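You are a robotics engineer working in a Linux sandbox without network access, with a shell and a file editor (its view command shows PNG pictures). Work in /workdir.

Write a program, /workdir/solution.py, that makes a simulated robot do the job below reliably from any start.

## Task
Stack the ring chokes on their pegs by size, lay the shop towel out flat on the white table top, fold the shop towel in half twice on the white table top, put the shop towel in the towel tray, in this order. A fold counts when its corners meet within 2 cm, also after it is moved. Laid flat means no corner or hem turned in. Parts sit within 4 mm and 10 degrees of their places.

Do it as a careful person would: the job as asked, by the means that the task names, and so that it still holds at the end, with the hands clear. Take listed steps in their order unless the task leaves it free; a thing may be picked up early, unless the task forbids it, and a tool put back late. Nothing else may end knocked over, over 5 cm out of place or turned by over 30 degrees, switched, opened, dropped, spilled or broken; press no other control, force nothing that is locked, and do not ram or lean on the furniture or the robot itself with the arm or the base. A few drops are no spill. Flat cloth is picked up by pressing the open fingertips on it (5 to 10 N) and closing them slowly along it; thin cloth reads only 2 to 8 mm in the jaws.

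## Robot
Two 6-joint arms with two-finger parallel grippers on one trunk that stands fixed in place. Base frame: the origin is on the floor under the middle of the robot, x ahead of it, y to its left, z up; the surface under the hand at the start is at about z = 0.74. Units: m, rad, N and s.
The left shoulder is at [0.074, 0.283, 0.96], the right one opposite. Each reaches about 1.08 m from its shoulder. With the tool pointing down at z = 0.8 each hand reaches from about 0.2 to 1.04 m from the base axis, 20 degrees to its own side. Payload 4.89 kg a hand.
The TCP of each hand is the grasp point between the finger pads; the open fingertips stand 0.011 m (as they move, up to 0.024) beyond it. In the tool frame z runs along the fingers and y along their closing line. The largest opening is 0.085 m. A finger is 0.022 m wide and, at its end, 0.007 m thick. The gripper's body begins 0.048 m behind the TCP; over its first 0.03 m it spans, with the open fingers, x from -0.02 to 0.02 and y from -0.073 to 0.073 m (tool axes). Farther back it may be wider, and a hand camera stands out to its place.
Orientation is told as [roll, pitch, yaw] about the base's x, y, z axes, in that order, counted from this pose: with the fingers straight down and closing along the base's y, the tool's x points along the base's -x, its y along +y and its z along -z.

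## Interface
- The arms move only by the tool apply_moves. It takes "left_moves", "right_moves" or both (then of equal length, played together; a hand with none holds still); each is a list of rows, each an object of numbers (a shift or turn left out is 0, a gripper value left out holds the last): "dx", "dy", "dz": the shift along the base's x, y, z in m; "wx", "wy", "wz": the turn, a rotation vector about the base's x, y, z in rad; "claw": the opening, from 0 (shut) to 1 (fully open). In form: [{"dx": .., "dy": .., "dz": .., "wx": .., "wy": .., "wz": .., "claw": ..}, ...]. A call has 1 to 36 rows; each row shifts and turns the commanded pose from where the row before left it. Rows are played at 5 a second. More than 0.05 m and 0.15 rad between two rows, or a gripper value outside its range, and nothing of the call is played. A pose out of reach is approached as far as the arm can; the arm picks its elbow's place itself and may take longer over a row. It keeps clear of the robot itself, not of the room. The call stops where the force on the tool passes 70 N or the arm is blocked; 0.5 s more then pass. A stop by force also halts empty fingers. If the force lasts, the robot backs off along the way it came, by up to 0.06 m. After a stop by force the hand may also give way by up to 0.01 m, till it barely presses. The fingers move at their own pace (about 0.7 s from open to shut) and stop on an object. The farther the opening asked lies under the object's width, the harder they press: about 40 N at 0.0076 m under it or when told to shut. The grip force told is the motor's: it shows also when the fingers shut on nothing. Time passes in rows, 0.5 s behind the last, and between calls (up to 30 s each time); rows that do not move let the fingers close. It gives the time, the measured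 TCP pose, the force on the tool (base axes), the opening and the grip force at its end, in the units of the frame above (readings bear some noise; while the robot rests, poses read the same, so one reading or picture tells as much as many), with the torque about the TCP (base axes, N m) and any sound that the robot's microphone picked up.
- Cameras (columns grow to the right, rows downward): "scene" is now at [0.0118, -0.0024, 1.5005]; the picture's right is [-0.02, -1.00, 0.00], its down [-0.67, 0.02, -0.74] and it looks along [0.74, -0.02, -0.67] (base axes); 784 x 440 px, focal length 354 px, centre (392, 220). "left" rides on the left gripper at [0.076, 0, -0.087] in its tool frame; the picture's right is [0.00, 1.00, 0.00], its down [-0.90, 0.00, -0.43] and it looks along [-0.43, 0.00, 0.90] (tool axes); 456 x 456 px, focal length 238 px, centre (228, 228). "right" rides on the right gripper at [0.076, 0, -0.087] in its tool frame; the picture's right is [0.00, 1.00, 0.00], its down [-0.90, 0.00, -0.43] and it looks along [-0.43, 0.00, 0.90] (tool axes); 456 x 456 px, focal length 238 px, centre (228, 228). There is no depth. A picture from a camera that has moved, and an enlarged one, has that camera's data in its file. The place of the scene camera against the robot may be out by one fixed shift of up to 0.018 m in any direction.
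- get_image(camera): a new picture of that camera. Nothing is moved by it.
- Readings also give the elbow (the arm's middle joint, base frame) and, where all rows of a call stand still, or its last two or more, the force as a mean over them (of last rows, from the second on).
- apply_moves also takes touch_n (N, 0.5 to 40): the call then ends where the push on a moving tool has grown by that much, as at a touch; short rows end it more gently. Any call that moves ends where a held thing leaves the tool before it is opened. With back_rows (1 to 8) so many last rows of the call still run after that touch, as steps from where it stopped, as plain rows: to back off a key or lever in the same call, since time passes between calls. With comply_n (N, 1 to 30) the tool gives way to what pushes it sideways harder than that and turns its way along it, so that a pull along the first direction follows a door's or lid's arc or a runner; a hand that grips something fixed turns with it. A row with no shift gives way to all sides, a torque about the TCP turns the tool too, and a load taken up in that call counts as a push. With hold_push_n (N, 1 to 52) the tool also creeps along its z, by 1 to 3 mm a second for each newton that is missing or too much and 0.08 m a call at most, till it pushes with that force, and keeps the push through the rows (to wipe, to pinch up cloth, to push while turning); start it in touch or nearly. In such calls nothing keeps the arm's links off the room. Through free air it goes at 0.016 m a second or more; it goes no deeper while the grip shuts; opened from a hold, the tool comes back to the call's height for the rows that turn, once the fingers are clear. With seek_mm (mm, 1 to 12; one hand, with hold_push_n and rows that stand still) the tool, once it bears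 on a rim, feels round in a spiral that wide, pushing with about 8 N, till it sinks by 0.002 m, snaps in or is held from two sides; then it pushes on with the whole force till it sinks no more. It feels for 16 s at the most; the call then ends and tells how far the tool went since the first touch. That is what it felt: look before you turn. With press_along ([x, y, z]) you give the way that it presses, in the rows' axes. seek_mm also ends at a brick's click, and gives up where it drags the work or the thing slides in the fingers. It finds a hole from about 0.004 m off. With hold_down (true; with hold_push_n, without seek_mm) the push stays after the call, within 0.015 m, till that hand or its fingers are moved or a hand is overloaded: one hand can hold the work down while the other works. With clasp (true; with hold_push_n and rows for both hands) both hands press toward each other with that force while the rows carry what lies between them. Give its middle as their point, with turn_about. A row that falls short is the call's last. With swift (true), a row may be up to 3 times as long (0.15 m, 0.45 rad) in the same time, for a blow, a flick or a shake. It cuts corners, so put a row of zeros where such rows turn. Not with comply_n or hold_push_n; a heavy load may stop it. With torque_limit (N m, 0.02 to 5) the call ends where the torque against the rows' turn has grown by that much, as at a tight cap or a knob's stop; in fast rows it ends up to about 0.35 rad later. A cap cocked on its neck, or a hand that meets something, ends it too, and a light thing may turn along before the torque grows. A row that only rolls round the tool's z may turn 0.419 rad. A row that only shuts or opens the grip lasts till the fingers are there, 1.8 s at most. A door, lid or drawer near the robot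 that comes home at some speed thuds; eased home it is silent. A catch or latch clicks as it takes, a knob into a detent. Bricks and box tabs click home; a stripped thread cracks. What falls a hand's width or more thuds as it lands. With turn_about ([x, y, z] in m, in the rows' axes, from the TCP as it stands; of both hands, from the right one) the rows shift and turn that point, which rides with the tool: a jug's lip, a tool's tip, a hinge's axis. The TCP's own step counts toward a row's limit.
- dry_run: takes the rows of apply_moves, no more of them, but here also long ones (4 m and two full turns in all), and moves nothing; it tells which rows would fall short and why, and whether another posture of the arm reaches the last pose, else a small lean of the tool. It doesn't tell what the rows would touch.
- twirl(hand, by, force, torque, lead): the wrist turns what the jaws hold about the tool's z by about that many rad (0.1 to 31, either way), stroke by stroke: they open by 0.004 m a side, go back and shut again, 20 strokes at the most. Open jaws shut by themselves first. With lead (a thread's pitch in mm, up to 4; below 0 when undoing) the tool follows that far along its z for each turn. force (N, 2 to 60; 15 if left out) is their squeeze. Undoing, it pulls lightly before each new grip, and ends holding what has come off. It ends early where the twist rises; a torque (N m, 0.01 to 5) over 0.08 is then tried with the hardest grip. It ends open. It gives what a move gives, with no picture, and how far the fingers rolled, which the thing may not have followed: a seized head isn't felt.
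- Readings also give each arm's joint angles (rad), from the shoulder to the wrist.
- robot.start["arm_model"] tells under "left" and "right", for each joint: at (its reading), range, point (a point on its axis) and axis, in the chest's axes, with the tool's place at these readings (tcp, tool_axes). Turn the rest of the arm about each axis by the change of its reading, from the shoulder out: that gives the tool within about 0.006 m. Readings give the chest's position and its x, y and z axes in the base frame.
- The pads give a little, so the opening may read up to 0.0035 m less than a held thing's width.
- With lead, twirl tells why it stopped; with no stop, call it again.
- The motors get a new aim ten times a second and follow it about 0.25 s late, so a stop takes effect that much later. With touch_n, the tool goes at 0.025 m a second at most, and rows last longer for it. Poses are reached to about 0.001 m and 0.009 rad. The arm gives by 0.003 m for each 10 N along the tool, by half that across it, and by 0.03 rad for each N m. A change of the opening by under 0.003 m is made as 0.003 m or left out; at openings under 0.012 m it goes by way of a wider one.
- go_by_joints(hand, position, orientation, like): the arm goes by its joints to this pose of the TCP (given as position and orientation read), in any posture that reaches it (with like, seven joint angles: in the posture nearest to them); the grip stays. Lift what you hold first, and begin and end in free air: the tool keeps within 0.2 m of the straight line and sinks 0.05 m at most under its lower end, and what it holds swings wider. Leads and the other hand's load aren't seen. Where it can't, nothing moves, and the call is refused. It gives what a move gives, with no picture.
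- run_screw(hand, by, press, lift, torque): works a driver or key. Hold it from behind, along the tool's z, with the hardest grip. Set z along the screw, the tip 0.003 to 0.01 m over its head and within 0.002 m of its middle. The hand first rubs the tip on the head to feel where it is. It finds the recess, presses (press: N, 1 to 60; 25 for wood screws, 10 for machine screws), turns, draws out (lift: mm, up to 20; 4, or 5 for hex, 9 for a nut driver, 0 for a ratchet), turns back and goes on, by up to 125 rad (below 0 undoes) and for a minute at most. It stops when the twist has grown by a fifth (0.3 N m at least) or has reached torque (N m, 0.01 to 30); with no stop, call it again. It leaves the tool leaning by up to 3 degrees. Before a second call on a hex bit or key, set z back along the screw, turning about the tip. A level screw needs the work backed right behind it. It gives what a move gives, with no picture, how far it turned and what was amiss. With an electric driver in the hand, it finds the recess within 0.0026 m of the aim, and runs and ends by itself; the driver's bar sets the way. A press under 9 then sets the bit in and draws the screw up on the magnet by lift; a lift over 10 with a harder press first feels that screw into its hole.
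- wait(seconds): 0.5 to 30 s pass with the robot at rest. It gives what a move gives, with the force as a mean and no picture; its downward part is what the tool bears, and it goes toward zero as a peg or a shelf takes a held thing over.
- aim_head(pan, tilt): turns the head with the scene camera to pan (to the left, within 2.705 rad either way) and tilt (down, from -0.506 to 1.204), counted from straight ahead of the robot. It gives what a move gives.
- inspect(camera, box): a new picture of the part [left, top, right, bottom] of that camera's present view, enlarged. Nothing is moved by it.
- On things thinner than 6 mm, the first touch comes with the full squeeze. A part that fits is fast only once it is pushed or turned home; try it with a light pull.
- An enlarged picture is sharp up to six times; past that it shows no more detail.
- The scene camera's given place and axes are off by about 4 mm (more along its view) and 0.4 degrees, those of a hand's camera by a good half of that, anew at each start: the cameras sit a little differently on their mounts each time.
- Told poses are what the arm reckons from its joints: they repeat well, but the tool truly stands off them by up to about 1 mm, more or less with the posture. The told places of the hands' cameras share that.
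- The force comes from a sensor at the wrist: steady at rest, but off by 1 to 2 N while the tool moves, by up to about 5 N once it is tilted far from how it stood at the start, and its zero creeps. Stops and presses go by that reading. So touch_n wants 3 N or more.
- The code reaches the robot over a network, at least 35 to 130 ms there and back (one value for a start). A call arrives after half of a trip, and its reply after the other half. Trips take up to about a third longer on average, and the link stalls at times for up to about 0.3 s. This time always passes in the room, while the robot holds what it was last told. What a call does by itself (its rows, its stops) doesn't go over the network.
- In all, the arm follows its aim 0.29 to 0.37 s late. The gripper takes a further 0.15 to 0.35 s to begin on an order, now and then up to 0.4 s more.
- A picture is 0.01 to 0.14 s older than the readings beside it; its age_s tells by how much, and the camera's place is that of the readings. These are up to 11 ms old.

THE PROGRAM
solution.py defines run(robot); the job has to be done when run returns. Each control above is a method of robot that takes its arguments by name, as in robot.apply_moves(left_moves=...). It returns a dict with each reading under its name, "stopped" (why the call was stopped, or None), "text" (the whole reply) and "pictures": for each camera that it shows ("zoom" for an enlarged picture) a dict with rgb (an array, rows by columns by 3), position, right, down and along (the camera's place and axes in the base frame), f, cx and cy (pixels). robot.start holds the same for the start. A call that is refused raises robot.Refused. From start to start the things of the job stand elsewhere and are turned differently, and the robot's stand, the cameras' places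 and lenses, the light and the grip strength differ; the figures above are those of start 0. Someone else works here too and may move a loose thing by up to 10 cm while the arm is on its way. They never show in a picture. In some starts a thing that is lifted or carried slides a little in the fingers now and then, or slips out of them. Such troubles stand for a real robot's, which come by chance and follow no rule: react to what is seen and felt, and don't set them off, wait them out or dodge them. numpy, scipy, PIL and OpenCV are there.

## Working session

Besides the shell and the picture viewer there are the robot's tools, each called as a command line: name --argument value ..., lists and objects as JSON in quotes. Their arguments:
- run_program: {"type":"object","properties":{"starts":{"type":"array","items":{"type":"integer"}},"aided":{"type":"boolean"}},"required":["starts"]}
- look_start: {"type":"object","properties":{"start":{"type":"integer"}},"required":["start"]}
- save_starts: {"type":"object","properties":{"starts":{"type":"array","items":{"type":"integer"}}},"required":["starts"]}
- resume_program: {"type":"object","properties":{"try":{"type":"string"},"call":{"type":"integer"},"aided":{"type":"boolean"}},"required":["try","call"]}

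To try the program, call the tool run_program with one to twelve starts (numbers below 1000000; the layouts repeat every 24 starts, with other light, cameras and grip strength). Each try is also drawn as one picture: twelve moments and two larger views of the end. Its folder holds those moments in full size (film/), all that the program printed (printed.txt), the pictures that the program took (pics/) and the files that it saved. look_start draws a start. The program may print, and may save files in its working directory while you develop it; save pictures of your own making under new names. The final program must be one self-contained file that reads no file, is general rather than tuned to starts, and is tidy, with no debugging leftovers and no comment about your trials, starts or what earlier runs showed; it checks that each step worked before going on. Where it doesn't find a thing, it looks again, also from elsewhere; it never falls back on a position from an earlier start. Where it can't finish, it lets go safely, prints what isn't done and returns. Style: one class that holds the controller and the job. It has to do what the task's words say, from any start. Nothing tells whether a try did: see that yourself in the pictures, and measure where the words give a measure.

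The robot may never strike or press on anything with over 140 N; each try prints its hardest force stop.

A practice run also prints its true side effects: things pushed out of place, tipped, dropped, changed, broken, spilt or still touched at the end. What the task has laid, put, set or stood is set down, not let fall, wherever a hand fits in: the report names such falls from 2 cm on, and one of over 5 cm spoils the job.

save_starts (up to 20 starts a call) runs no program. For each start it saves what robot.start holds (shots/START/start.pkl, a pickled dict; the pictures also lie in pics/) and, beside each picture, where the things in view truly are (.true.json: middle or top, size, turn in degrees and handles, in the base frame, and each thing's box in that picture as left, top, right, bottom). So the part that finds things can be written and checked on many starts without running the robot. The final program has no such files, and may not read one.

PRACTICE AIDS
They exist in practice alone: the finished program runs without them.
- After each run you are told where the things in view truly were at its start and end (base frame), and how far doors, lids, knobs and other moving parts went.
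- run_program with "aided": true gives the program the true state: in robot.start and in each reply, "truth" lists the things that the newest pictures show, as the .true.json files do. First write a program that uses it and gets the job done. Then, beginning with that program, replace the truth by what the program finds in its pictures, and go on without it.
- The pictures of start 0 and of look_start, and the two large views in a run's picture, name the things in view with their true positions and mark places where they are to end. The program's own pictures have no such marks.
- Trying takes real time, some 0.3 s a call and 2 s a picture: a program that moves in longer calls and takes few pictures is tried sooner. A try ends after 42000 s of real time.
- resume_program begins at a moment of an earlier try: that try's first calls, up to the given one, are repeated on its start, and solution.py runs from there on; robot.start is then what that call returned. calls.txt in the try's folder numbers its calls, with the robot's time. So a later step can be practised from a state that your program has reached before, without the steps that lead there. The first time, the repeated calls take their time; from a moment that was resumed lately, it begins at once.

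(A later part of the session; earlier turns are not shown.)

run_program --starts '[1,3,4,6,9,12,10,11,19,14,22,23]' --aided true

```text
start 1: the program ran to its end; ended at 753 s after 376 calls; force stops 0; side effects: none; picture: runs/037_start1/film.png
truly, at the start (base frame, m): large ring choke middle [0.63, 0.366, 0.749], turned -155.0 degrees; large ring choke middle [0.758, 0.3, 0.749], turned -113.0 degrees; large ring choke middle [0.874, 0.083, 0.749], turned 127.0 degrees; medium ring choke middle [0.66, 0.263, 0.748], turned 169.0 degrees; medium ring choke middle [0.788, 0.036, 0.748], turned -74.0 degrees; medium ring choke middle [0.912, 0.418, 0.748], turned 142.0 degrees; small ring choke middle [0.708, 0.035, 0.746], turned -167.0 degrees; small ring choke middle [0.785, 0.432, 0.746], turned 108.0 degrees; small ring choke middle [0.762, 0.222, 0.746], turned -146.0 degrees; shop towel middle [0.813, -0.123, 0.747], its own corners [[0.66, 0.015, 0.741], [0.637, -0.218, 0.741], [0.959, -0.277, 0.741], [0.988, -0.056, 0.741]], 45% lying open; white table top top [0.89, -0.13, 0.74], turned -90.0 degrees; towel tray top [0.795, -0.535, 0.744], turned -90.0 degrees
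truly, at the end (base frame, m): large ring choke middle [0.919, 0.309, 0.802], turned -158.0 degrees; large ring choke middle [0.921, 0.309, 0.784], turned -114.0 degrees; large ring choke middle [0.92, 0.308, 0.767], turned 126.0 degrees; medium ring choke middle [0.921, 0.239, 0.797], turned 168.0 degrees; medium ring choke middle [0.92, 0.239, 0.781], turned -74.0 degrees; medium ring choke middle [0.92, 0.239, 0.766], turned 142.0 degrees; small ring choke middle [0.92, 0.179, 0.789], turned -164.0 degrees; small ring choke middle [0.919, 0.179, 0.777], turned -146.0 degrees; shop towel middle [0.801, -0.537, 0.748], its own corners [[0.714, -0.656, 0.746], [0.72, -0.648, 0.745], [0.721, -0.65, 0.75], [0.72, -0.646, 0.749]], 27% lying open; white table top top [0.89, -0.13, 0.74], turned -90.0 degrees; towel tray top [0.797, -0.535, 0.744], turned -89.0 degrees; towel tray middle [0.797, -0.535, 0.757], turned -89.0 degrees
The job is done.

start 3: the program ran to its end; ended at 676 s after 352 calls; force stops 0; side effects: none; picture: runs/037_start3/film.png
truly, at the start (base frame, m): large ring choke middle [0.65, 0.452, 0.749], turned 166.0 degrees; large ring choke middle [0.82, 0.327, 0.749], turned -83.0 degrees; large ring choke middle [0.739, 0.07, 0.749], turned -51.0 degrees; medium ring choke middle [0.647, 0.37, 0.748], turned -44.0 degrees; medium ring choke middle [0.746, 0.186, 0.748], turned -67.0 degrees; medium ring choke middle [0.829, 0.411, 0.748], turned 34.0 degrees; small ring choke middle [0.651, 0.132, 0.746], turned -77.0 degrees; small ring choke middle [0.737, 0.292, 0.746], turned -118.0 degrees; small ring choke middle [0.814, 0.231, 0.746], turned -66.0 degrees; shop towel middle [0.901, -0.111, 0.746], its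 own corners [[0.751, 0.03, 0.741], [0.721, -0.201, 0.741], [1.046, -0.26, 0.741], [1.077, -0.047, 0.741]], 45% lying open; white table top top [0.89, -0.13, 0.74], turned -90.0 degrees; towel tray top [0.795, -0.535, 0.744], turned -90.0 degrees
truly, at the end (base frame, m): large ring choke middle [0.921, 0.309, 0.802], turned 165.0 degrees; large ring choke middle [0.919, 0.309, 0.767], turned -33.0 degrees; large ring choke middle [0.92, 0.309, 0.784], turned -72.0 degrees; medium ring choke middle [0.92, 0.24, 0.797], turned -45.0 degrees; medium ring choke middle [0.921, 0.239, 0.781], turned -67.0 degrees; small ring choke middle [0.919, 0.179, 0.789], turned -77.0 degrees; small ring choke middle [0.919, 0.179, 0.777], turned -120.0 degrees; small ring choke middle [0.919, 0.179, 0.764], turned -66.0 degrees; shop towel middle [0.8, -0.539, 0.748], its own corners [[0.709, -0.656, 0.746], [0.716, -0.645, 0.745], [0.721, -0.651, 0.75], [0.719, -0.651, 0.748]], 27% lying open; white table top top [0.89, -0.13, 0.74], turned -90.0 degrees; towel tray top [0.798, -0.538, 0.744], turned -90.0 degrees; towel tray middle [0.798, -0.538, 0.757], turned -90.0 degrees
The job is done.

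start 4: the program ran to its end; ended at 745 s after 379 calls; force stops 0; side effects: none; picture: runs/037_start4/film.png
truly, at the start (base frame, m): large ring choke middle [0.645, 0.464, 0.749], turned -91.0 degrees; large ring choke middle [0.804, 0.404, 0.749], turned 80.0 degrees; large ring choke middle [0.718, 0.059, 0.749], turned -81.0 degrees; medium ring choke middle [0.73, 0.287, 0.748], turned -63.0 degrees; medium ring choke middle [0.845, 0.065, 0.748], turned -87.0 degrees; medium ring choke middle [1.008, 0.353, 0.748], turned 151.0 degrees; small ring choke middle [0.792, 0.152, 0.746], turned -79.0 degrees; small ring choke middle [0.828, 0.323, 0.746], turned 46.0 degrees; small ring choke middle [0.776, 0.222, 0.746], turned -97.0 degrees; shop towel middle [0.836, -0.093, 0.746], its own corners [[0.644, -0.02, 0.741], [0.707, -0.248, 0.741], [1.028, -0.18, 0.741], [0.975, 0.033, 0.741]], 46% lying open; white table top top [0.89, -0.13, 0.74], turned -90.0 degrees; towel tray top [0.795, -0.535, 0.744], turned -90.0 degrees; towel tray middle [0.795, -0.535, 0.757], turned -90.0 degrees
truly, at the end (base frame, m): large ring choke middle [0.92, 0.308, 0.802], turned -90.0 degrees; large ring choke middle [0.919, 0.309, 0.767], turned 80.0 degrees; large ring choke middle [0.92, 0.309, 0.784], turned -81.0 degrees; medium ring choke middle [0.92, 0.239, 0.781], turned -62.0 degrees; medium ring choke middle [0.92, 0.24, 0.766], turned -89.0 degrees; medium ring choke middle [0.919, 0.239, 0.797], turned 72.0 degrees; small ring choke middle [0.921, 0.179, 0.777], turned -89.0 degrees; small ring choke middle [0.921, 0.179, 0.764], turned 89.0 degrees; small ring choke middle [0.92, 0.178, 0.789], turned -96.0 degrees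; shop towel middle [0.789, -0.538, 0.748], its own corners [[0.7, -0.655, 0.746], [0.707, -0.647, 0.745], [0.708, -0.647, 0.75], [0.704, -0.646, 0.748]], 27% lying open; white table top top [0.89, -0.13, 0.74], turned -90.0 degrees; towel tray top [0.793, -0.537, 0.744], turned -90.0 degrees; towel tray middle [0.793, -0.537, 0.757], turned -90.0 degrees
The job is done.

start 6: the program ran to its end; ended at 707 s after 354 calls; force stops 0; side effects: none; picture: runs/037_start6/film.png
truly, at the start (base frame, m): large ring choke middle [0.653, 0.364, 0.749], turned 96.0 degrees; large ring choke middle [0.754, 0.308, 0.749], turned 64.0 degrees; large ring choke middle [0.9, 0.084, 0.749], turned -156.0 degrees; medium ring choke middle [0.655, 0.26, 0.748], turned -96.0 degrees; medium ring choke middle [0.749, 0.108, 0.748], turned -80.0 degrees; medium ring choke middle [0.883, 0.42, 0.748], turned 32.0 degrees; small ring choke middle [0.685, 0.093, 0.746], turned -154.0 degrees; small ring choke middle [0.724, 0.41, 0.746], turned 85.0 degrees; small ring choke middle [0.803, 0.183, 0.746], turned -65.0 degrees; shop towel middle [0.85, -0.111, 0.746], its own corners [[0.681, 0.006, 0.741], [0.689, -0.232, 0.741], [1.016, -0.24, 0.741], [1.014, -0.023, 0.741]], 45% lying open; white table top top [0.89, -0.13, 0.74], turned -90.0 degrees; towel tray top [0.795, -0.535, 0.744], turned -90.0 degrees
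truly, at the end (base frame, m): large ring choke middle [0.92, 0.308, 0.802], turned 95.0 degrees; large ring choke middle [0.92, 0.309, 0.784], turned 32.0 degrees; large ring choke middle [0.92, 0.309, 0.767], turned -157.0 degrees; medium ring choke middle [0.92, 0.239, 0.797], turned -90.0 degrees; medium ring choke middle [0.919, 0.239, 0.781], turned -44.0 degrees; medium ring choke middle [0.92, 0.238, 0.766], turned 50.0 degrees; small ring choke middle [0.92, 0.18, 0.789], turned -156.0 degrees; small ring choke middle [0.921, 0.179, 0.764], turned -56.0 degrees; shop towel middle [0.798, -0.538, 0.748], its own corners [[0.705, -0.655, 0.745], [0.717, -0.649, 0.745], [0.721, -0.65, 0.751], [0.722, -0.65, 0.75]], 27% lying open; white table top top [0.89, -0.13, 0.74], turned -90.0 degrees; towel tray top [0.795, -0.537, 0.744], turned -90.0 degrees; towel tray middle [0.795, -0.537, 0.757], turned -90.0 degrees
The job is done.

start 9: the program ran to its end; ended at 704 s after 358 calls; force stops 0; side effects: none; picture: runs/037_start9/film.png
truly, at the start (base frame, m): large ring choke middle [0.674, 0.416, 0.749], turned -27.0 degrees; large ring choke middle [0.78, 0.309, 0.749], turned 155.0 degrees; large ring choke middle [0.864, 0.106, 0.749], turned -104.0 degrees; medium ring choke middle [0.7, 0.319, 0.748], turned -95.0 degrees; medium ring choke middle [0.779, 0.178, 0.748], turned -88.0 degrees; medium ring choke middle [0.944, 0.416, 0.748], turned -73.0 degrees; small ring choke middle [0.665, 0.049, 0.746], turned 4.0 degrees; small ring choke middle [0.771, 0.377, 0.746], turned -180.0 degrees; small ring choke middle [0.856, 0.253, 0.746], turned -158.0 degrees; shop towel middle [0.821, -0.153, 0.746], its own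 corners [[0.628, -0.082, 0.741], [0.694, -0.309, 0.741], [1.013, -0.237, 0.741], [0.958, -0.026, 0.741]], 46% lying open; white table top top [0.89, -0.13, 0.74], turned -90.0 degrees; towel tray top [0.795, -0.535, 0.744], turned -90.0 degrees; towel tray middle [0.795, -0.535, 0.757], turned -90.0 degrees
truly, at the end (base frame, m): large ring choke middle [0.92, 0.309, 0.802], turned -28.0 degrees; large ring choke middle [0.919, 0.309, 0.784], turned 153.0 degrees; large ring choke middle [0.919, 0.309, 0.767], turned -105.0 degrees; medium ring choke middle [0.92, 0.239, 0.797], turned -95.0 degrees; medium ring choke middle [0.92, 0.239, 0.781], turned -91.0 degrees; medium ring choke middle [0.92, 0.239, 0.766], turned -64.0 degrees; small ring choke middle [0.921, 0.179, 0.777], turned 4.0 degrees; small ring choke middle [0.92, 0.179, 0.764], turned 179.0 degrees; small ring choke middle [0.92, 0.179, 0.789], turned -69.0 degrees; shop towel middle [0.798, -0.538, 0.748], its own corners [[0.707, -0.655, 0.745], [0.72, -0.652, 0.745], [0.722, -0.652, 0.75], [0.724, -0.652, 0.749]], 27% lying open; white table top top [0.89, -0.13, 0.74], turned -90.0 degrees; towel tray top [0.799, -0.536, 0.744], turned -90.0 degrees; towel tray middle [0.799, -0.536, 0.757], turned -90.0 degrees
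The job is done.

start 12: the program ran to its end; ended at 682 s after 359 calls; force stops 0; side effects: none; picture: runs/037_start12/film.png
truly, at the start (base frame, m): large ring choke middle [0.652, 0.371, 0.749], turned -78.0 degrees; large ring choke middle [0.735, 0.246, 0.749], turned -69.0 degrees; large ring choke middle [0.784, 0.124, 0.749], turned 151.0 degrees; medium ring choke middle [0.642, 0.234, 0.748], turned -81.0 degrees; medium ring choke middle [0.753, 0.04, 0.748], turned -172.0 degrees; medium ring choke middle [0.816, 0.343, 0.748], turned -74.0 degrees; small ring choke middle [0.653, 0.167, 0.746], turned 36.0 degrees; small ring choke middle [0.737, 0.381, 0.746], turned -95.0 degrees; small ring choke middle [0.82, 0.229, 0.746], turned -113.0 degrees; shop towel middle [0.825, -0.192, 0.746], its own corners [[0.622, -0.159, 0.741], [0.731, -0.37, 0.741], [1.031, -0.237, 0.741], [0.935, -0.04, 0.741]], 46% lying open; white table top top [0.89, -0.13, 0.74], turned -90.0 degrees; towel tray top [0.795, -0.535, 0.744], turned -90.0 degrees
truly, at the end (base frame, m): large ring choke middle [0.921, 0.309, 0.802], turned -79.0 degrees; large ring choke middle [0.919, 0.309, 0.784], turned -69.0 degrees; large ring choke middle [0.92, 0.309, 0.767], turned 152.0 degrees; medium ring choke middle [0.92, 0.239, 0.797], turned -81.0 degrees; medium ring choke middle [0.92, 0.239, 0.781], turned -172.0 degrees; medium ring choke middle [0.92, 0.239, 0.766], turned -75.0 degrees; small ring choke middle [0.92, 0.179, 0.789], turned 36.0 degrees; small ring choke middle [0.92, 0.18, 0.777], turned -88.0 degrees; small ring choke middle [0.92, 0.18, 0.764], turned -114.0 degrees; shop towel middle [0.793, -0.537, 0.748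], its own corners [[0.701, -0.654, 0.745], [0.713, -0.649, 0.745], [0.715, -0.648, 0.751], [0.716, -0.65, 0.75]], 27% lying open; white table top top [0.89, -0.13, 0.74], turned -90.0 degrees; towel tray top [0.794, -0.536, 0.744], turned -90.0 degrees; towel tray middle [0.794, -0.536, 0.757], turned -90.0 degrees
The job is done.

start 10: the program ran to its end; ended at 791 s after 408 calls; force stops 0; side effects: none; picture: runs/037_start10/film.png
truly, at the start (base frame, m): large ring choke middle [0.66, 0.399, 0.749], turned -126.0 degrees; large ring choke middle [0.749, 0.258, 0.749], turned -91.0 degrees; large ring choke middle [0.738, 0.074, 0.749], turned 100.0 degrees; medium ring choke middle [0.764, 0.344, 0.748], turned -13.0 degrees; medium ring choke middle [0.779, 0.183, 0.748], turned -97.0 degrees; medium ring choke middle [0.845, 0.331, 0.748], turned 155.0 degrees; small ring choke middle [0.632, 0.116, 0.746], turned -96.0 degrees; small ring choke middle [0.772, 0.425, 0.746], turned 54.0 degrees; small ring choke middle [0.704, 0.184, 0.746], turned -69.0 degrees; shop towel middle [0.874, -0.149, 0.746], its own corners [[0.696, -0.048, 0.741], [0.717, -0.272, 0.741], [1.051, -0.263, 0.741], [1.031, -0.048, 0.741]], 45% lying open; white table top top [0.89, -0.13, 0.74], turned -90.0 degrees; towel tray top [0.795, -0.535, 0.744], turned -90.0 degrees; towel tray middle [0.795, -0.535, 0.757], turned -90.0 degrees
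truly, at the end (base frame, m): large ring choke middle [0.92, 0.308, 0.802], turned -126.0 degrees; large ring choke middle [0.92, 0.309, 0.767], turned -93.0 degrees; large ring choke middle [0.92, 0.31, 0.784], turned 89.0 degrees; medium ring choke middle [0.919, 0.238, 0.797], turned -25.0 degrees; medium ring choke middle [0.92, 0.238, 0.781], turned -96.0 degrees; medium ring choke middle [0.921, 0.24, 0.766], turned -116.0 degrees; small ring choke middle [0.919, 0.179, 0.789], turned -95.0 degrees; small ring choke middle [0.919, 0.179, 0.764], turned 54.0 degrees; small ring choke middle [0.921, 0.179, 0.777], turned -69.0 degrees; shop towel middle [0.792, -0.541, 0.748], its own corners [[0.707, -0.427, 0.75], [0.708, -0.434, 0.748], [0.703, -0.428, 0.746], [0.71, -0.434, 0.745]], 27% lying open; white table top top [0.89, -0.13, 0.74], turned -90.0 degrees; towel tray top [0.796, -0.536, 0.744], turned -90.0 degrees; towel tray middle [0.796, -0.536, 0.757], turned -90.0 degrees
The job is done.

start 11: the program ran to its end; ended at 795 s after 426 calls; force stops 0; side effects: none; picture: runs/037_start11/film.png
truly, at the start (base frame, m): large ring choke middle [0.645, 0.315, 0.749], turned 82.0 degrees; large ring choke middle [0.726, 0.244, 0.749], turned -90.0 degrees; large ring choke middle [0.881, 0.039, 0.749], turned -122.0 degrees; medium ring choke middle [0.639, 0.233, 0.748], turned -55.0 degrees; medium ring choke middle [0.814, 0.126, 0.748], turned -91.0 degrees; medium ring choke middle [0.967, 0.39, 0.748], turned -122.0 degrees; small ring choke middle [0.74, 0.101, 0.746], turned 152.0 degrees; small ring choke middle [0.783, 0.318, 0.746], turned -99.0 degrees; small ring choke middle [0.788, 0.252, 0.746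], turned -77.0 degrees; shop towel middle [0.862, -0.175, 0.746], its own corners [[0.673, -0.093, 0.741], [0.726, -0.323, 0.741], [1.05, -0.268, 0.741], [1.005, -0.057, 0.741]], 45% lying open; white table top top [0.89, -0.13, 0.74], turned -90.0 degrees; towel tray top [0.795, -0.535, 0.744], turned -90.0 degrees
truly, at the end (base frame, m): large ring choke middle [0.921, 0.31, 0.802], turned 82.0 degrees; large ring choke middle [0.92, 0.309, 0.784], turned -91.0 degrees; large ring choke middle [0.92, 0.309, 0.767], turned -123.0 degrees; medium ring choke middle [0.92, 0.239, 0.797], turned -56.0 degrees; medium ring choke middle [0.92, 0.24, 0.781], turned -90.0 degrees; medium ring choke middle [0.92, 0.239, 0.766], turned -127.0 degrees; small ring choke middle [0.919, 0.179, 0.789], turned 153.0 degrees; small ring choke middle [0.92, 0.179, 0.764], turned -90.0 degrees; small ring choke middle [0.919, 0.179, 0.777], turned -29.0 degrees; shop towel middle [0.8, -0.542, 0.748], its own corners [[0.71, -0.435, 0.75], [0.712, -0.443, 0.748], [0.705, -0.432, 0.747], [0.713, -0.436, 0.745]], 27% lying open; white table top top [0.89, -0.13, 0.74], turned -90.0 degrees; towel tray top [0.797, -0.538, 0.744], turned -90.0 degrees; towel tray middle [0.797, -0.538, 0.757], turned -90.0 degrees
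The job is done.

start 19: the program ran to its end; ended at 721 s after 391 calls; force stops 0; side effects: none; picture: runs/037_start19/film.png
truly, at the start (base frame, m): large ring choke middle [0.643, 0.408, 0.749], turned 143.0 degrees; large ring choke middle [0.727, 0.248, 0.749], turned -80.0 degrees; large ring choke middle [0.916, 0.09, 0.749], turned 24.0 degrees; medium ring choke middle [0.652, 0.248, 0.748], turned -95.0 degrees; medium ring choke middle [0.781, 0.105, 0.748], turned -111.0 degrees; medium ring choke middle [0.815, 0.391, 0.748], turned 139.0 degrees; small ring choke middle [0.665, 0.023, 0.746], turned -103.0 degrees; small ring choke middle [0.703, 0.33, 0.746], turned 133.0 degrees; small ring choke middle [0.807, 0.227, 0.746], turned 139.0 degrees; shop towel middle [0.826, -0.113, 0.746], its own corners [[0.626, -0.067, 0.741], [0.718, -0.283, 0.741], [1.028, -0.172, 0.741], [0.947, 0.03, 0.741]], 45% lying open; white table top top [0.89, -0.13, 0.74], turned -90.0 degrees; towel tray top [0.795, -0.535, 0.744], turned -90.0 degrees
truly, at the end (base frame, m): large ring choke middle [0.92, 0.309, 0.802], turned 133.0 degrees; large ring choke middle [0.92, 0.309, 0.784], turned -41.0 degrees; large ring choke middle [0.92, 0.309, 0.767], turned 24.0 degrees; medium ring choke middle [0.92, 0.239, 0.797], turned -94.0 degrees; medium ring choke middle [0.921, 0.239, 0.781], turned -110.0 degrees; medium ring choke middle [0.92, 0.239, 0.766], turned 139.0 degrees; small ring choke middle [0.92, 0.178, 0.789], turned -103.0 degrees; small ring choke middle [0.92, 0.178, 0.777], turned 132.0 degrees; small ring choke middle [0.919, 0.179, 0.764], turned 139.0 degrees; shop towel middle [0.797, -0.54, 0.748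], its own corners [[0.706, -0.431, 0.75], [0.71, -0.437, 0.748], [0.705, -0.43, 0.746], [0.714, -0.433, 0.745]], 26% lying open; white table top top [0.89, -0.13, 0.74], turned -90.0 degrees; towel tray top [0.797, -0.537, 0.744], turned -90.0 degrees; towel tray middle [0.797, -0.537, 0.757], turned -90.0 degrees
The job is done.

start 14: the program ran to its end; ended at 896 s after 429 calls; force stops 0; side effects: none; picture: runs/037_start14/film.png
truly, at the start (base frame, m): large ring choke middle [0.666, 0.373, 0.749], turned -99.0 degrees; large ring choke middle [0.71, 0.279, 0.749], turned -67.0 degrees; large ring choke middle [0.788, 0.141, 0.749], turned -58.0 degrees; medium ring choke middle [0.62, 0.29, 0.748], turned -2.0 degrees; medium ring choke middle [0.683, 0.197, 0.748], turned -163.0 degrees; medium ring choke middle [0.856, 0.444, 0.748], turned 131.0 degrees; small ring choke middle [0.707, 0.059, 0.746], turned -147.0 degrees; small ring choke middle [0.76, 0.406, 0.746], turned 157.0 degrees; small ring choke middle [0.821, 0.271, 0.746], turned -73.0 degrees; shop towel middle [0.842, -0.153, 0.746], its own corners [[0.636, -0.152, 0.741], [0.774, -0.342, 0.741], [1.052, -0.168, 0.741], [0.927, 0.012, 0.741]], 46% lying open; white table top top [0.89, -0.13, 0.74], turned -90.0 degrees; towel tray top [0.795, -0.535, 0.744], turned -90.0 degrees
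truly, at the end (base frame, m): large ring choke middle [0.92, 0.309, 0.802], turned -98.0 degrees; large ring choke middle [0.919, 0.309, 0.784], turned -67.0 degrees; large ring choke middle [0.92, 0.308, 0.767], turned -57.0 degrees; medium ring choke middle [0.92, 0.239, 0.797], turned -3.0 degrees; medium ring choke middle [0.919, 0.239, 0.781], turned -162.0 degrees; medium ring choke middle [0.92, 0.239, 0.766], turned 127.0 degrees; small ring choke middle [0.921, 0.179, 0.789], turned -148.0 degrees; small ring choke middle [0.92, 0.179, 0.777], turned 159.0 degrees; small ring choke middle [0.92, 0.18, 0.764], turned -91.0 degrees; shop towel middle [0.793, -0.54, 0.748], its own corners [[0.706, -0.421, 0.747], [0.708, -0.43, 0.745], [0.718, -0.427, 0.749], [0.715, -0.431, 0.749]], 27% lying open; white table top top [0.89, -0.13, 0.74], turned -90.0 degrees; towel tray top [0.795, -0.539, 0.744], turned -90.0 degrees; towel tray middle [0.795, -0.539, 0.757], turned -90.0 degrees
The job is done.

start 22: the program ran to its end; ended at 878 s after 427 calls; force stops 0; side effects: none; picture: runs/037_start22/film.png
truly, at the start (base frame, m): large ring choke middle [0.678, 0.329, 0.749], turned -83.0 degrees; large ring choke middle [0.74, 0.228, 0.749], turned -89.0 degrees; large ring choke middle [0.835, 0.11, 0.749], turned -110.0 degrees; medium ring choke middle [0.653, 0.251, 0.748], turned -94.0 degrees; medium ring choke middle [0.684, 0.022, 0.748], turned 162.0 degrees; medium ring choke middle [0.758, 0.322, 0.748], turned -115.0 degrees; small ring choke middle [0.631, 0.09, 0.746], turned 129.0 degrees; small ring choke middle [0.709, 0.421, 0.746], turned 165.0 degrees; small ring choke middle [0.826, 0.227, 0.746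], turned -97.0 degrees; shop towel middle [0.835, -0.102, 0.746], its own corners [[0.631, -0.09, 0.741], [0.757, -0.288, 0.741], [1.044, -0.128, 0.741], [0.931, 0.058, 0.741]], 46% lying open; white table top top [0.89, -0.13, 0.74], turned -90.0 degrees; towel tray top [0.795, -0.535, 0.744], turned -90.0 degrees; towel tray middle [0.795, -0.535, 0.757], turned -90.0 degrees
truly, at the end (base frame, m): large ring choke middle [0.92, 0.31, 0.802], turned -84.0 degrees; large ring choke middle [0.92, 0.31, 0.784], turned -90.0 degrees; large ring choke middle [0.921, 0.309, 0.767], turned -111.0 degrees; medium ring choke middle [0.919, 0.239, 0.797], turned -91.0 degrees; medium ring choke middle [0.919, 0.239, 0.781], turned 160.0 degrees; medium ring choke middle [0.919, 0.239, 0.766], turned -115.0 degrees; small ring choke middle [0.921, 0.179, 0.789], turned 127.0 degrees; small ring choke middle [0.921, 0.179, 0.777], turned 163.0 degrees; small ring choke middle [0.92, 0.179, 0.764], turned -52.0 degrees; shop towel middle [0.792, -0.54, 0.748], its own corners [[0.705, -0.418, 0.746], [0.71, -0.432, 0.745], [0.716, -0.427, 0.75], [0.707, -0.434, 0.748]], 27% lying open; white table top top [0.89, -0.13, 0.74], turned -90.0 degrees; towel tray top [0.796, -0.538, 0.744], turned -90.0 degrees; towel tray middle [0.796, -0.538, 0.757], turned -90.0 degrees
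The job is done.

start 23: the program ran to its end; ended at 863 s after 428 calls; force stops 0; side effects: none; picture: runs/037_start23/film.png
truly, at the start (base frame, m): large ring choke middle [0.703, 0.489, 0.749], turned -166.0 degrees; large ring choke middle [0.723, 0.301, 0.749], turned -103.0 degrees; large ring choke middle [0.897, 0.106, 0.749], turned -62.0 degrees; medium ring choke middle [0.647, 0.312, 0.748], turned 90.0 degrees; medium ring choke middle [0.781, 0.112, 0.748], turned -71.0 degrees; medium ring choke middle [0.863, 0.433, 0.748], turned -146.0 degrees; small ring choke middle [0.703, 0.138, 0.746], turned 145.0 degrees; small ring choke middle [0.789, 0.416, 0.746], turned -131.0 degrees; small ring choke middle [0.798, 0.318, 0.746], turned 24.0 degrees; shop towel middle [0.806, -0.041, 0.747], its own corners [[0.603, -0.006, 0.741], [0.714, -0.22, 0.741], [1.012, -0.089, 0.742], [0.928, 0.098, 0.758]], 46% lying open; white table top top [0.89, -0.08, 0.74], turned -90.0 degrees; towel tray top [0.795, -0.485, 0.744], turned -90.0 degrees
truly, at the end (base frame, m): large ring choke middle [0.92, 0.359, 0.784], turned -161.0 degrees; large ring choke middle [0.92, 0.359, 0.767], turned -126.0 degrees; large ring choke middle [0.92, 0.358, 0.802], turned -61.0 degrees; medium ring choke middle [0.92, 0.289, 0.797], turned 90.0 degrees; medium ring choke middle [0.92, 0.289, 0.781], turned -71.0 degrees; medium ring choke middle [0.919, 0.289, 0.766], turned -146.0 degrees; small ring choke middle [0.919, 0.229, 0.789], turned 145.0 degrees; small ring choke middle [0.92, 0.23, 0.777], turned -126.0 degrees; small ring choke middle [0.919, 0.229, 0.764], turned 17.0 degrees; shop towel middle [0.796, -0.493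, 0.748], its own corners [[0.712, -0.383, 0.752], [0.709, -0.389, 0.751], [0.703, -0.382, 0.748], [0.711, -0.389, 0.745]], 26% lying open; white table top top [0.89, -0.08, 0.74], turned -90.0 degrees; towel tray top [0.798, -0.489, 0.744], turned -90.0 degrees; towel tray middle [0.798, -0.489, 0.757], turned -90.0 degrees
The job is done.
```

```bash
cd /workdir; ls; ls dev
```

```text
__pycache__
dev
pics
runs
shots
solution.py
start0
base.py
bow.py
c1.py
c2.py
c3.py
c4.py
c5.py
cat.py
col.py
crop.py
e1.py
e2.py
e3.py
e4.py
ed.py
f1.py
f2.py
f3.py
f4.py
final_r31.py
g1.py
g2.py
g3.py
g4.py
g5.py
g6.py
g7.py
hc.py
ik.py
kin.py
lp.py
m0.png
m1.png
m_all.py
m_rings.py
mk.sh
mock.py
mont.py
off.py
old_head_r27.py
old_head_r30.py
old_head_r31.py
old_main_r27.py
old_rings_r25.py
old_rings_r27.py
old_rings_r31.py
old_towel_pinch.py
old_towel_q1.py
old_towel_q2.py
old_towel_q3.py
old_towel_q4.py
old_towel_q5.py
old_towel_q6.py
old_towel_q7.py
old_towel_r31.py
ov.py
p_core.py
p_dev.py
p_head.py
p_main.py
p_rings.py
p_towel.py
rel.py
sc.py
seq.py
sk.py
st.py
stages.py
sum1.py
t1.py
t10.py
t11.py
t12.py
t13.py
t14.py
t15.py
t16.py
t17.py
t18.py
t19.py
t2.py
t20.py
t3.py
t4.py
t5.py
t6.py
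t7.py
t8.py
t9.py
takes.py
top.py
tr.py
tv.py
v.png
v2.png
v26.py
v27.py
v33.py
v34.py
v35.py
v36.py
v37.py
variant.json
x1.py
x2.py
x3.py
x4.py
x5.py
x6.py
x7.py
x8.py
x_base.py
x_base2.py
x_quick.py
```

```bash
cd /workdir; python3 dev/g1.py 037; cd dev; python3 g6.py 037
```

```text
037   1 g24 z0 [ 3. -8.] hem [573. 570.] bite [18.9 15.8] [17.5 16.5] w [1.7, 2.1] tip-far [-28. -17.] land-tip [24. 27.] err [-4. 10.] -6.5 seenfar [0. 5.]
037   3 g35 z0 [ 4. -8.] hem [572. 569.] bite [19.4 17.2] [18.  16.5] w [1.5, 1.5] tip-far [-25. -11.] land-tip [26. 25.] err [ 1. 14.] -7.0 seenfar [-1.  6.]
037   4 g40 z0 [ 3. -8.] hem [571. 568.] bite [18.  17.2] [18.  17.5] w [1.6, 1.6] tip-far [-28. -13.] land-tip [25. 24.] err [-3. 10.] -6.5 seenfar [-1.  2.]
037   6 g25 z0 [ 4. -8.] hem [570. 566.] bite [20.8 17.2] [20.9 16.5] w [2.0, 1.6] tip-far [-32. -20.] land-tip [34. 27.] err [2. 6.] -10.5 seenfar [2. 3.]
037   9 g33 z0 [ 1. -7.] hem [567. 568.] bite [22.2 13.6] [20.9 14.3] w [2.0, 1.7] tip-far [-36. -23.] land-tip [37. 26.] err [1. 3.] -11.0 seenfar [0. 2.]
037  10 g34 z0 [-8. -5.] hem [565. 568.] bite [16.4 18.6] [15.7 17.3] w [1.6, 1.6] tip-far [-18. -30.] land-tip [26. 24.] err [ 8. -6.] 7.0 seenfar [-2. -4.]
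037  11 g38 z0 [-6. -9.] hem [569. 568.] bite [14.4 18. ] [15.7 16.3] w [1.5, 1.5] tip-far [-15. -26.] land-tip [22. 19.] err [ 7. -7.] 7.0 seenfar [-1. -2.]
037  12 g44 z0 [ 3. -7.] hem [569. 569.] bite [21.4 13.6] [21.8 13.3] w [1.6, 1.6] tip-far [-36. -21.] land-tip [38. 28.] err [2. 7.] -10.0 seenfar [-1.  2.]
037  14 g21 z0 [ -6. -12.] hem [568. 569.] bite [17.2 19.4] [15.7 18.2] w [2.1, 1.6] tip-far [-17. -29.] land-tip [28. 23.] err [10. -6.] 3.0 seenfar [ 4. -2.]
037  19 g39 z0 [-10.  -9.] hem [566. 568.] bite [15.8 17.8] [16.6 17.3] w [1.4, 1.4] tip-far [-20. -29.] land-tip [25. 22.] err [ 5. -7.] 8.0 seenfar [-3. -3.]
037  22 g33 z0 [  1. -12.] hem [570. 568.] bite [15.8 14.9] [17.  14.9] w [1.6, 1.6] tip-far [-14. -23.] land-tip [30. 17.] err [14. -6.] 3.0 seenfar [ 5. -2.]
037  23 g41 z0 [-8.  0.] hem [566. 569.] bite [16.4 17.2] [15.2 16.5] w [1.7, 1.7] tip-far [-13. -20.] land-tip [23. 20.] err [10.  1.] 8.0 seenfar [ 2. -1.]
037   1 (0, 0)  0 7.8 tipdx -5.0 err [-1.  -3.5] rel [[2, 4], [2, -1], [0, 0], [6, 10]] maxgap 12 maxgap 12
037   3 (0, 0)  0 7.8 tipdx -5.0 err [-3.   1.5] rel [[0, 8], [1, 9], [0, 0], [7, 14]] maxgap 16 maxgap 13
037   4 (0, 0)  0 8.4 tipdx -1.0 err [ 0.  -1.5] rel [[2, 5], [4, 3], [0, 0], [6, 11]] maxgap 13 maxgap 11
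037   6 (0, 0)  0 7.6 tipdx 3.0 err [-6.5 -1. ] rel [[-1, 2], [-2, 2], [0, 0], [10, 6]] maxgap 13 maxgap 18
037   9 (0, 0)  0 8.5 tipdx 3.0 err [-5.5 -1.5] rel [[1, 0], [-1, 0], [0, 0], [11, 3]] maxgap 12 maxgap 17
037  10 (0, 1)  1 -8.4 tipdx 27.0 err [ 0.5 -0.5] rel [[5, -7], [3, -2], [0, 0], [7, -8]] maxgap 11 maxgap 9
037  11 (0, 1)  1 -7.8 tipdx 22.0 err [0. 1.] rel [[4, -6], [2, 1], [0, 0], [6, -7]] maxgap 9 maxgap 13
037  12 (0, 0)  0 8.2 tipdx 5.0 err [-4. -2.] rel [[3, 0], [0, 2], [0, 0], [11, 6]] maxgap 13 maxgap 16
037  14 (0, 2)  1 8.2 tipdx 2.0 err [-5.5  4. ] rel [[-3, 1], [-6, -4], [0, 0], [2, -11]] maxgap 13 maxgap 13
037  19 (0, 1)  1 -7.9 tipdx 24.0 err [3.5 1.5] rel [[8, -5], [5, 2], [0, 0], [6, -6]] maxgap 9 maxgap 9
037  22 (0, 2)  1 4.1 tipdx 20.0 err [-0.5  4.5] rel [[6, 0], [-3, -7], [0, 0], [4, -16]] maxgap 16 maxgap 16
037  23 (0, 2)  1 -7.2 tipdx 30.0 err [1. 2.] rel [[4, -5], [4, -2], [0, 0], [6, -11]] maxgap 13 maxgap 11
```

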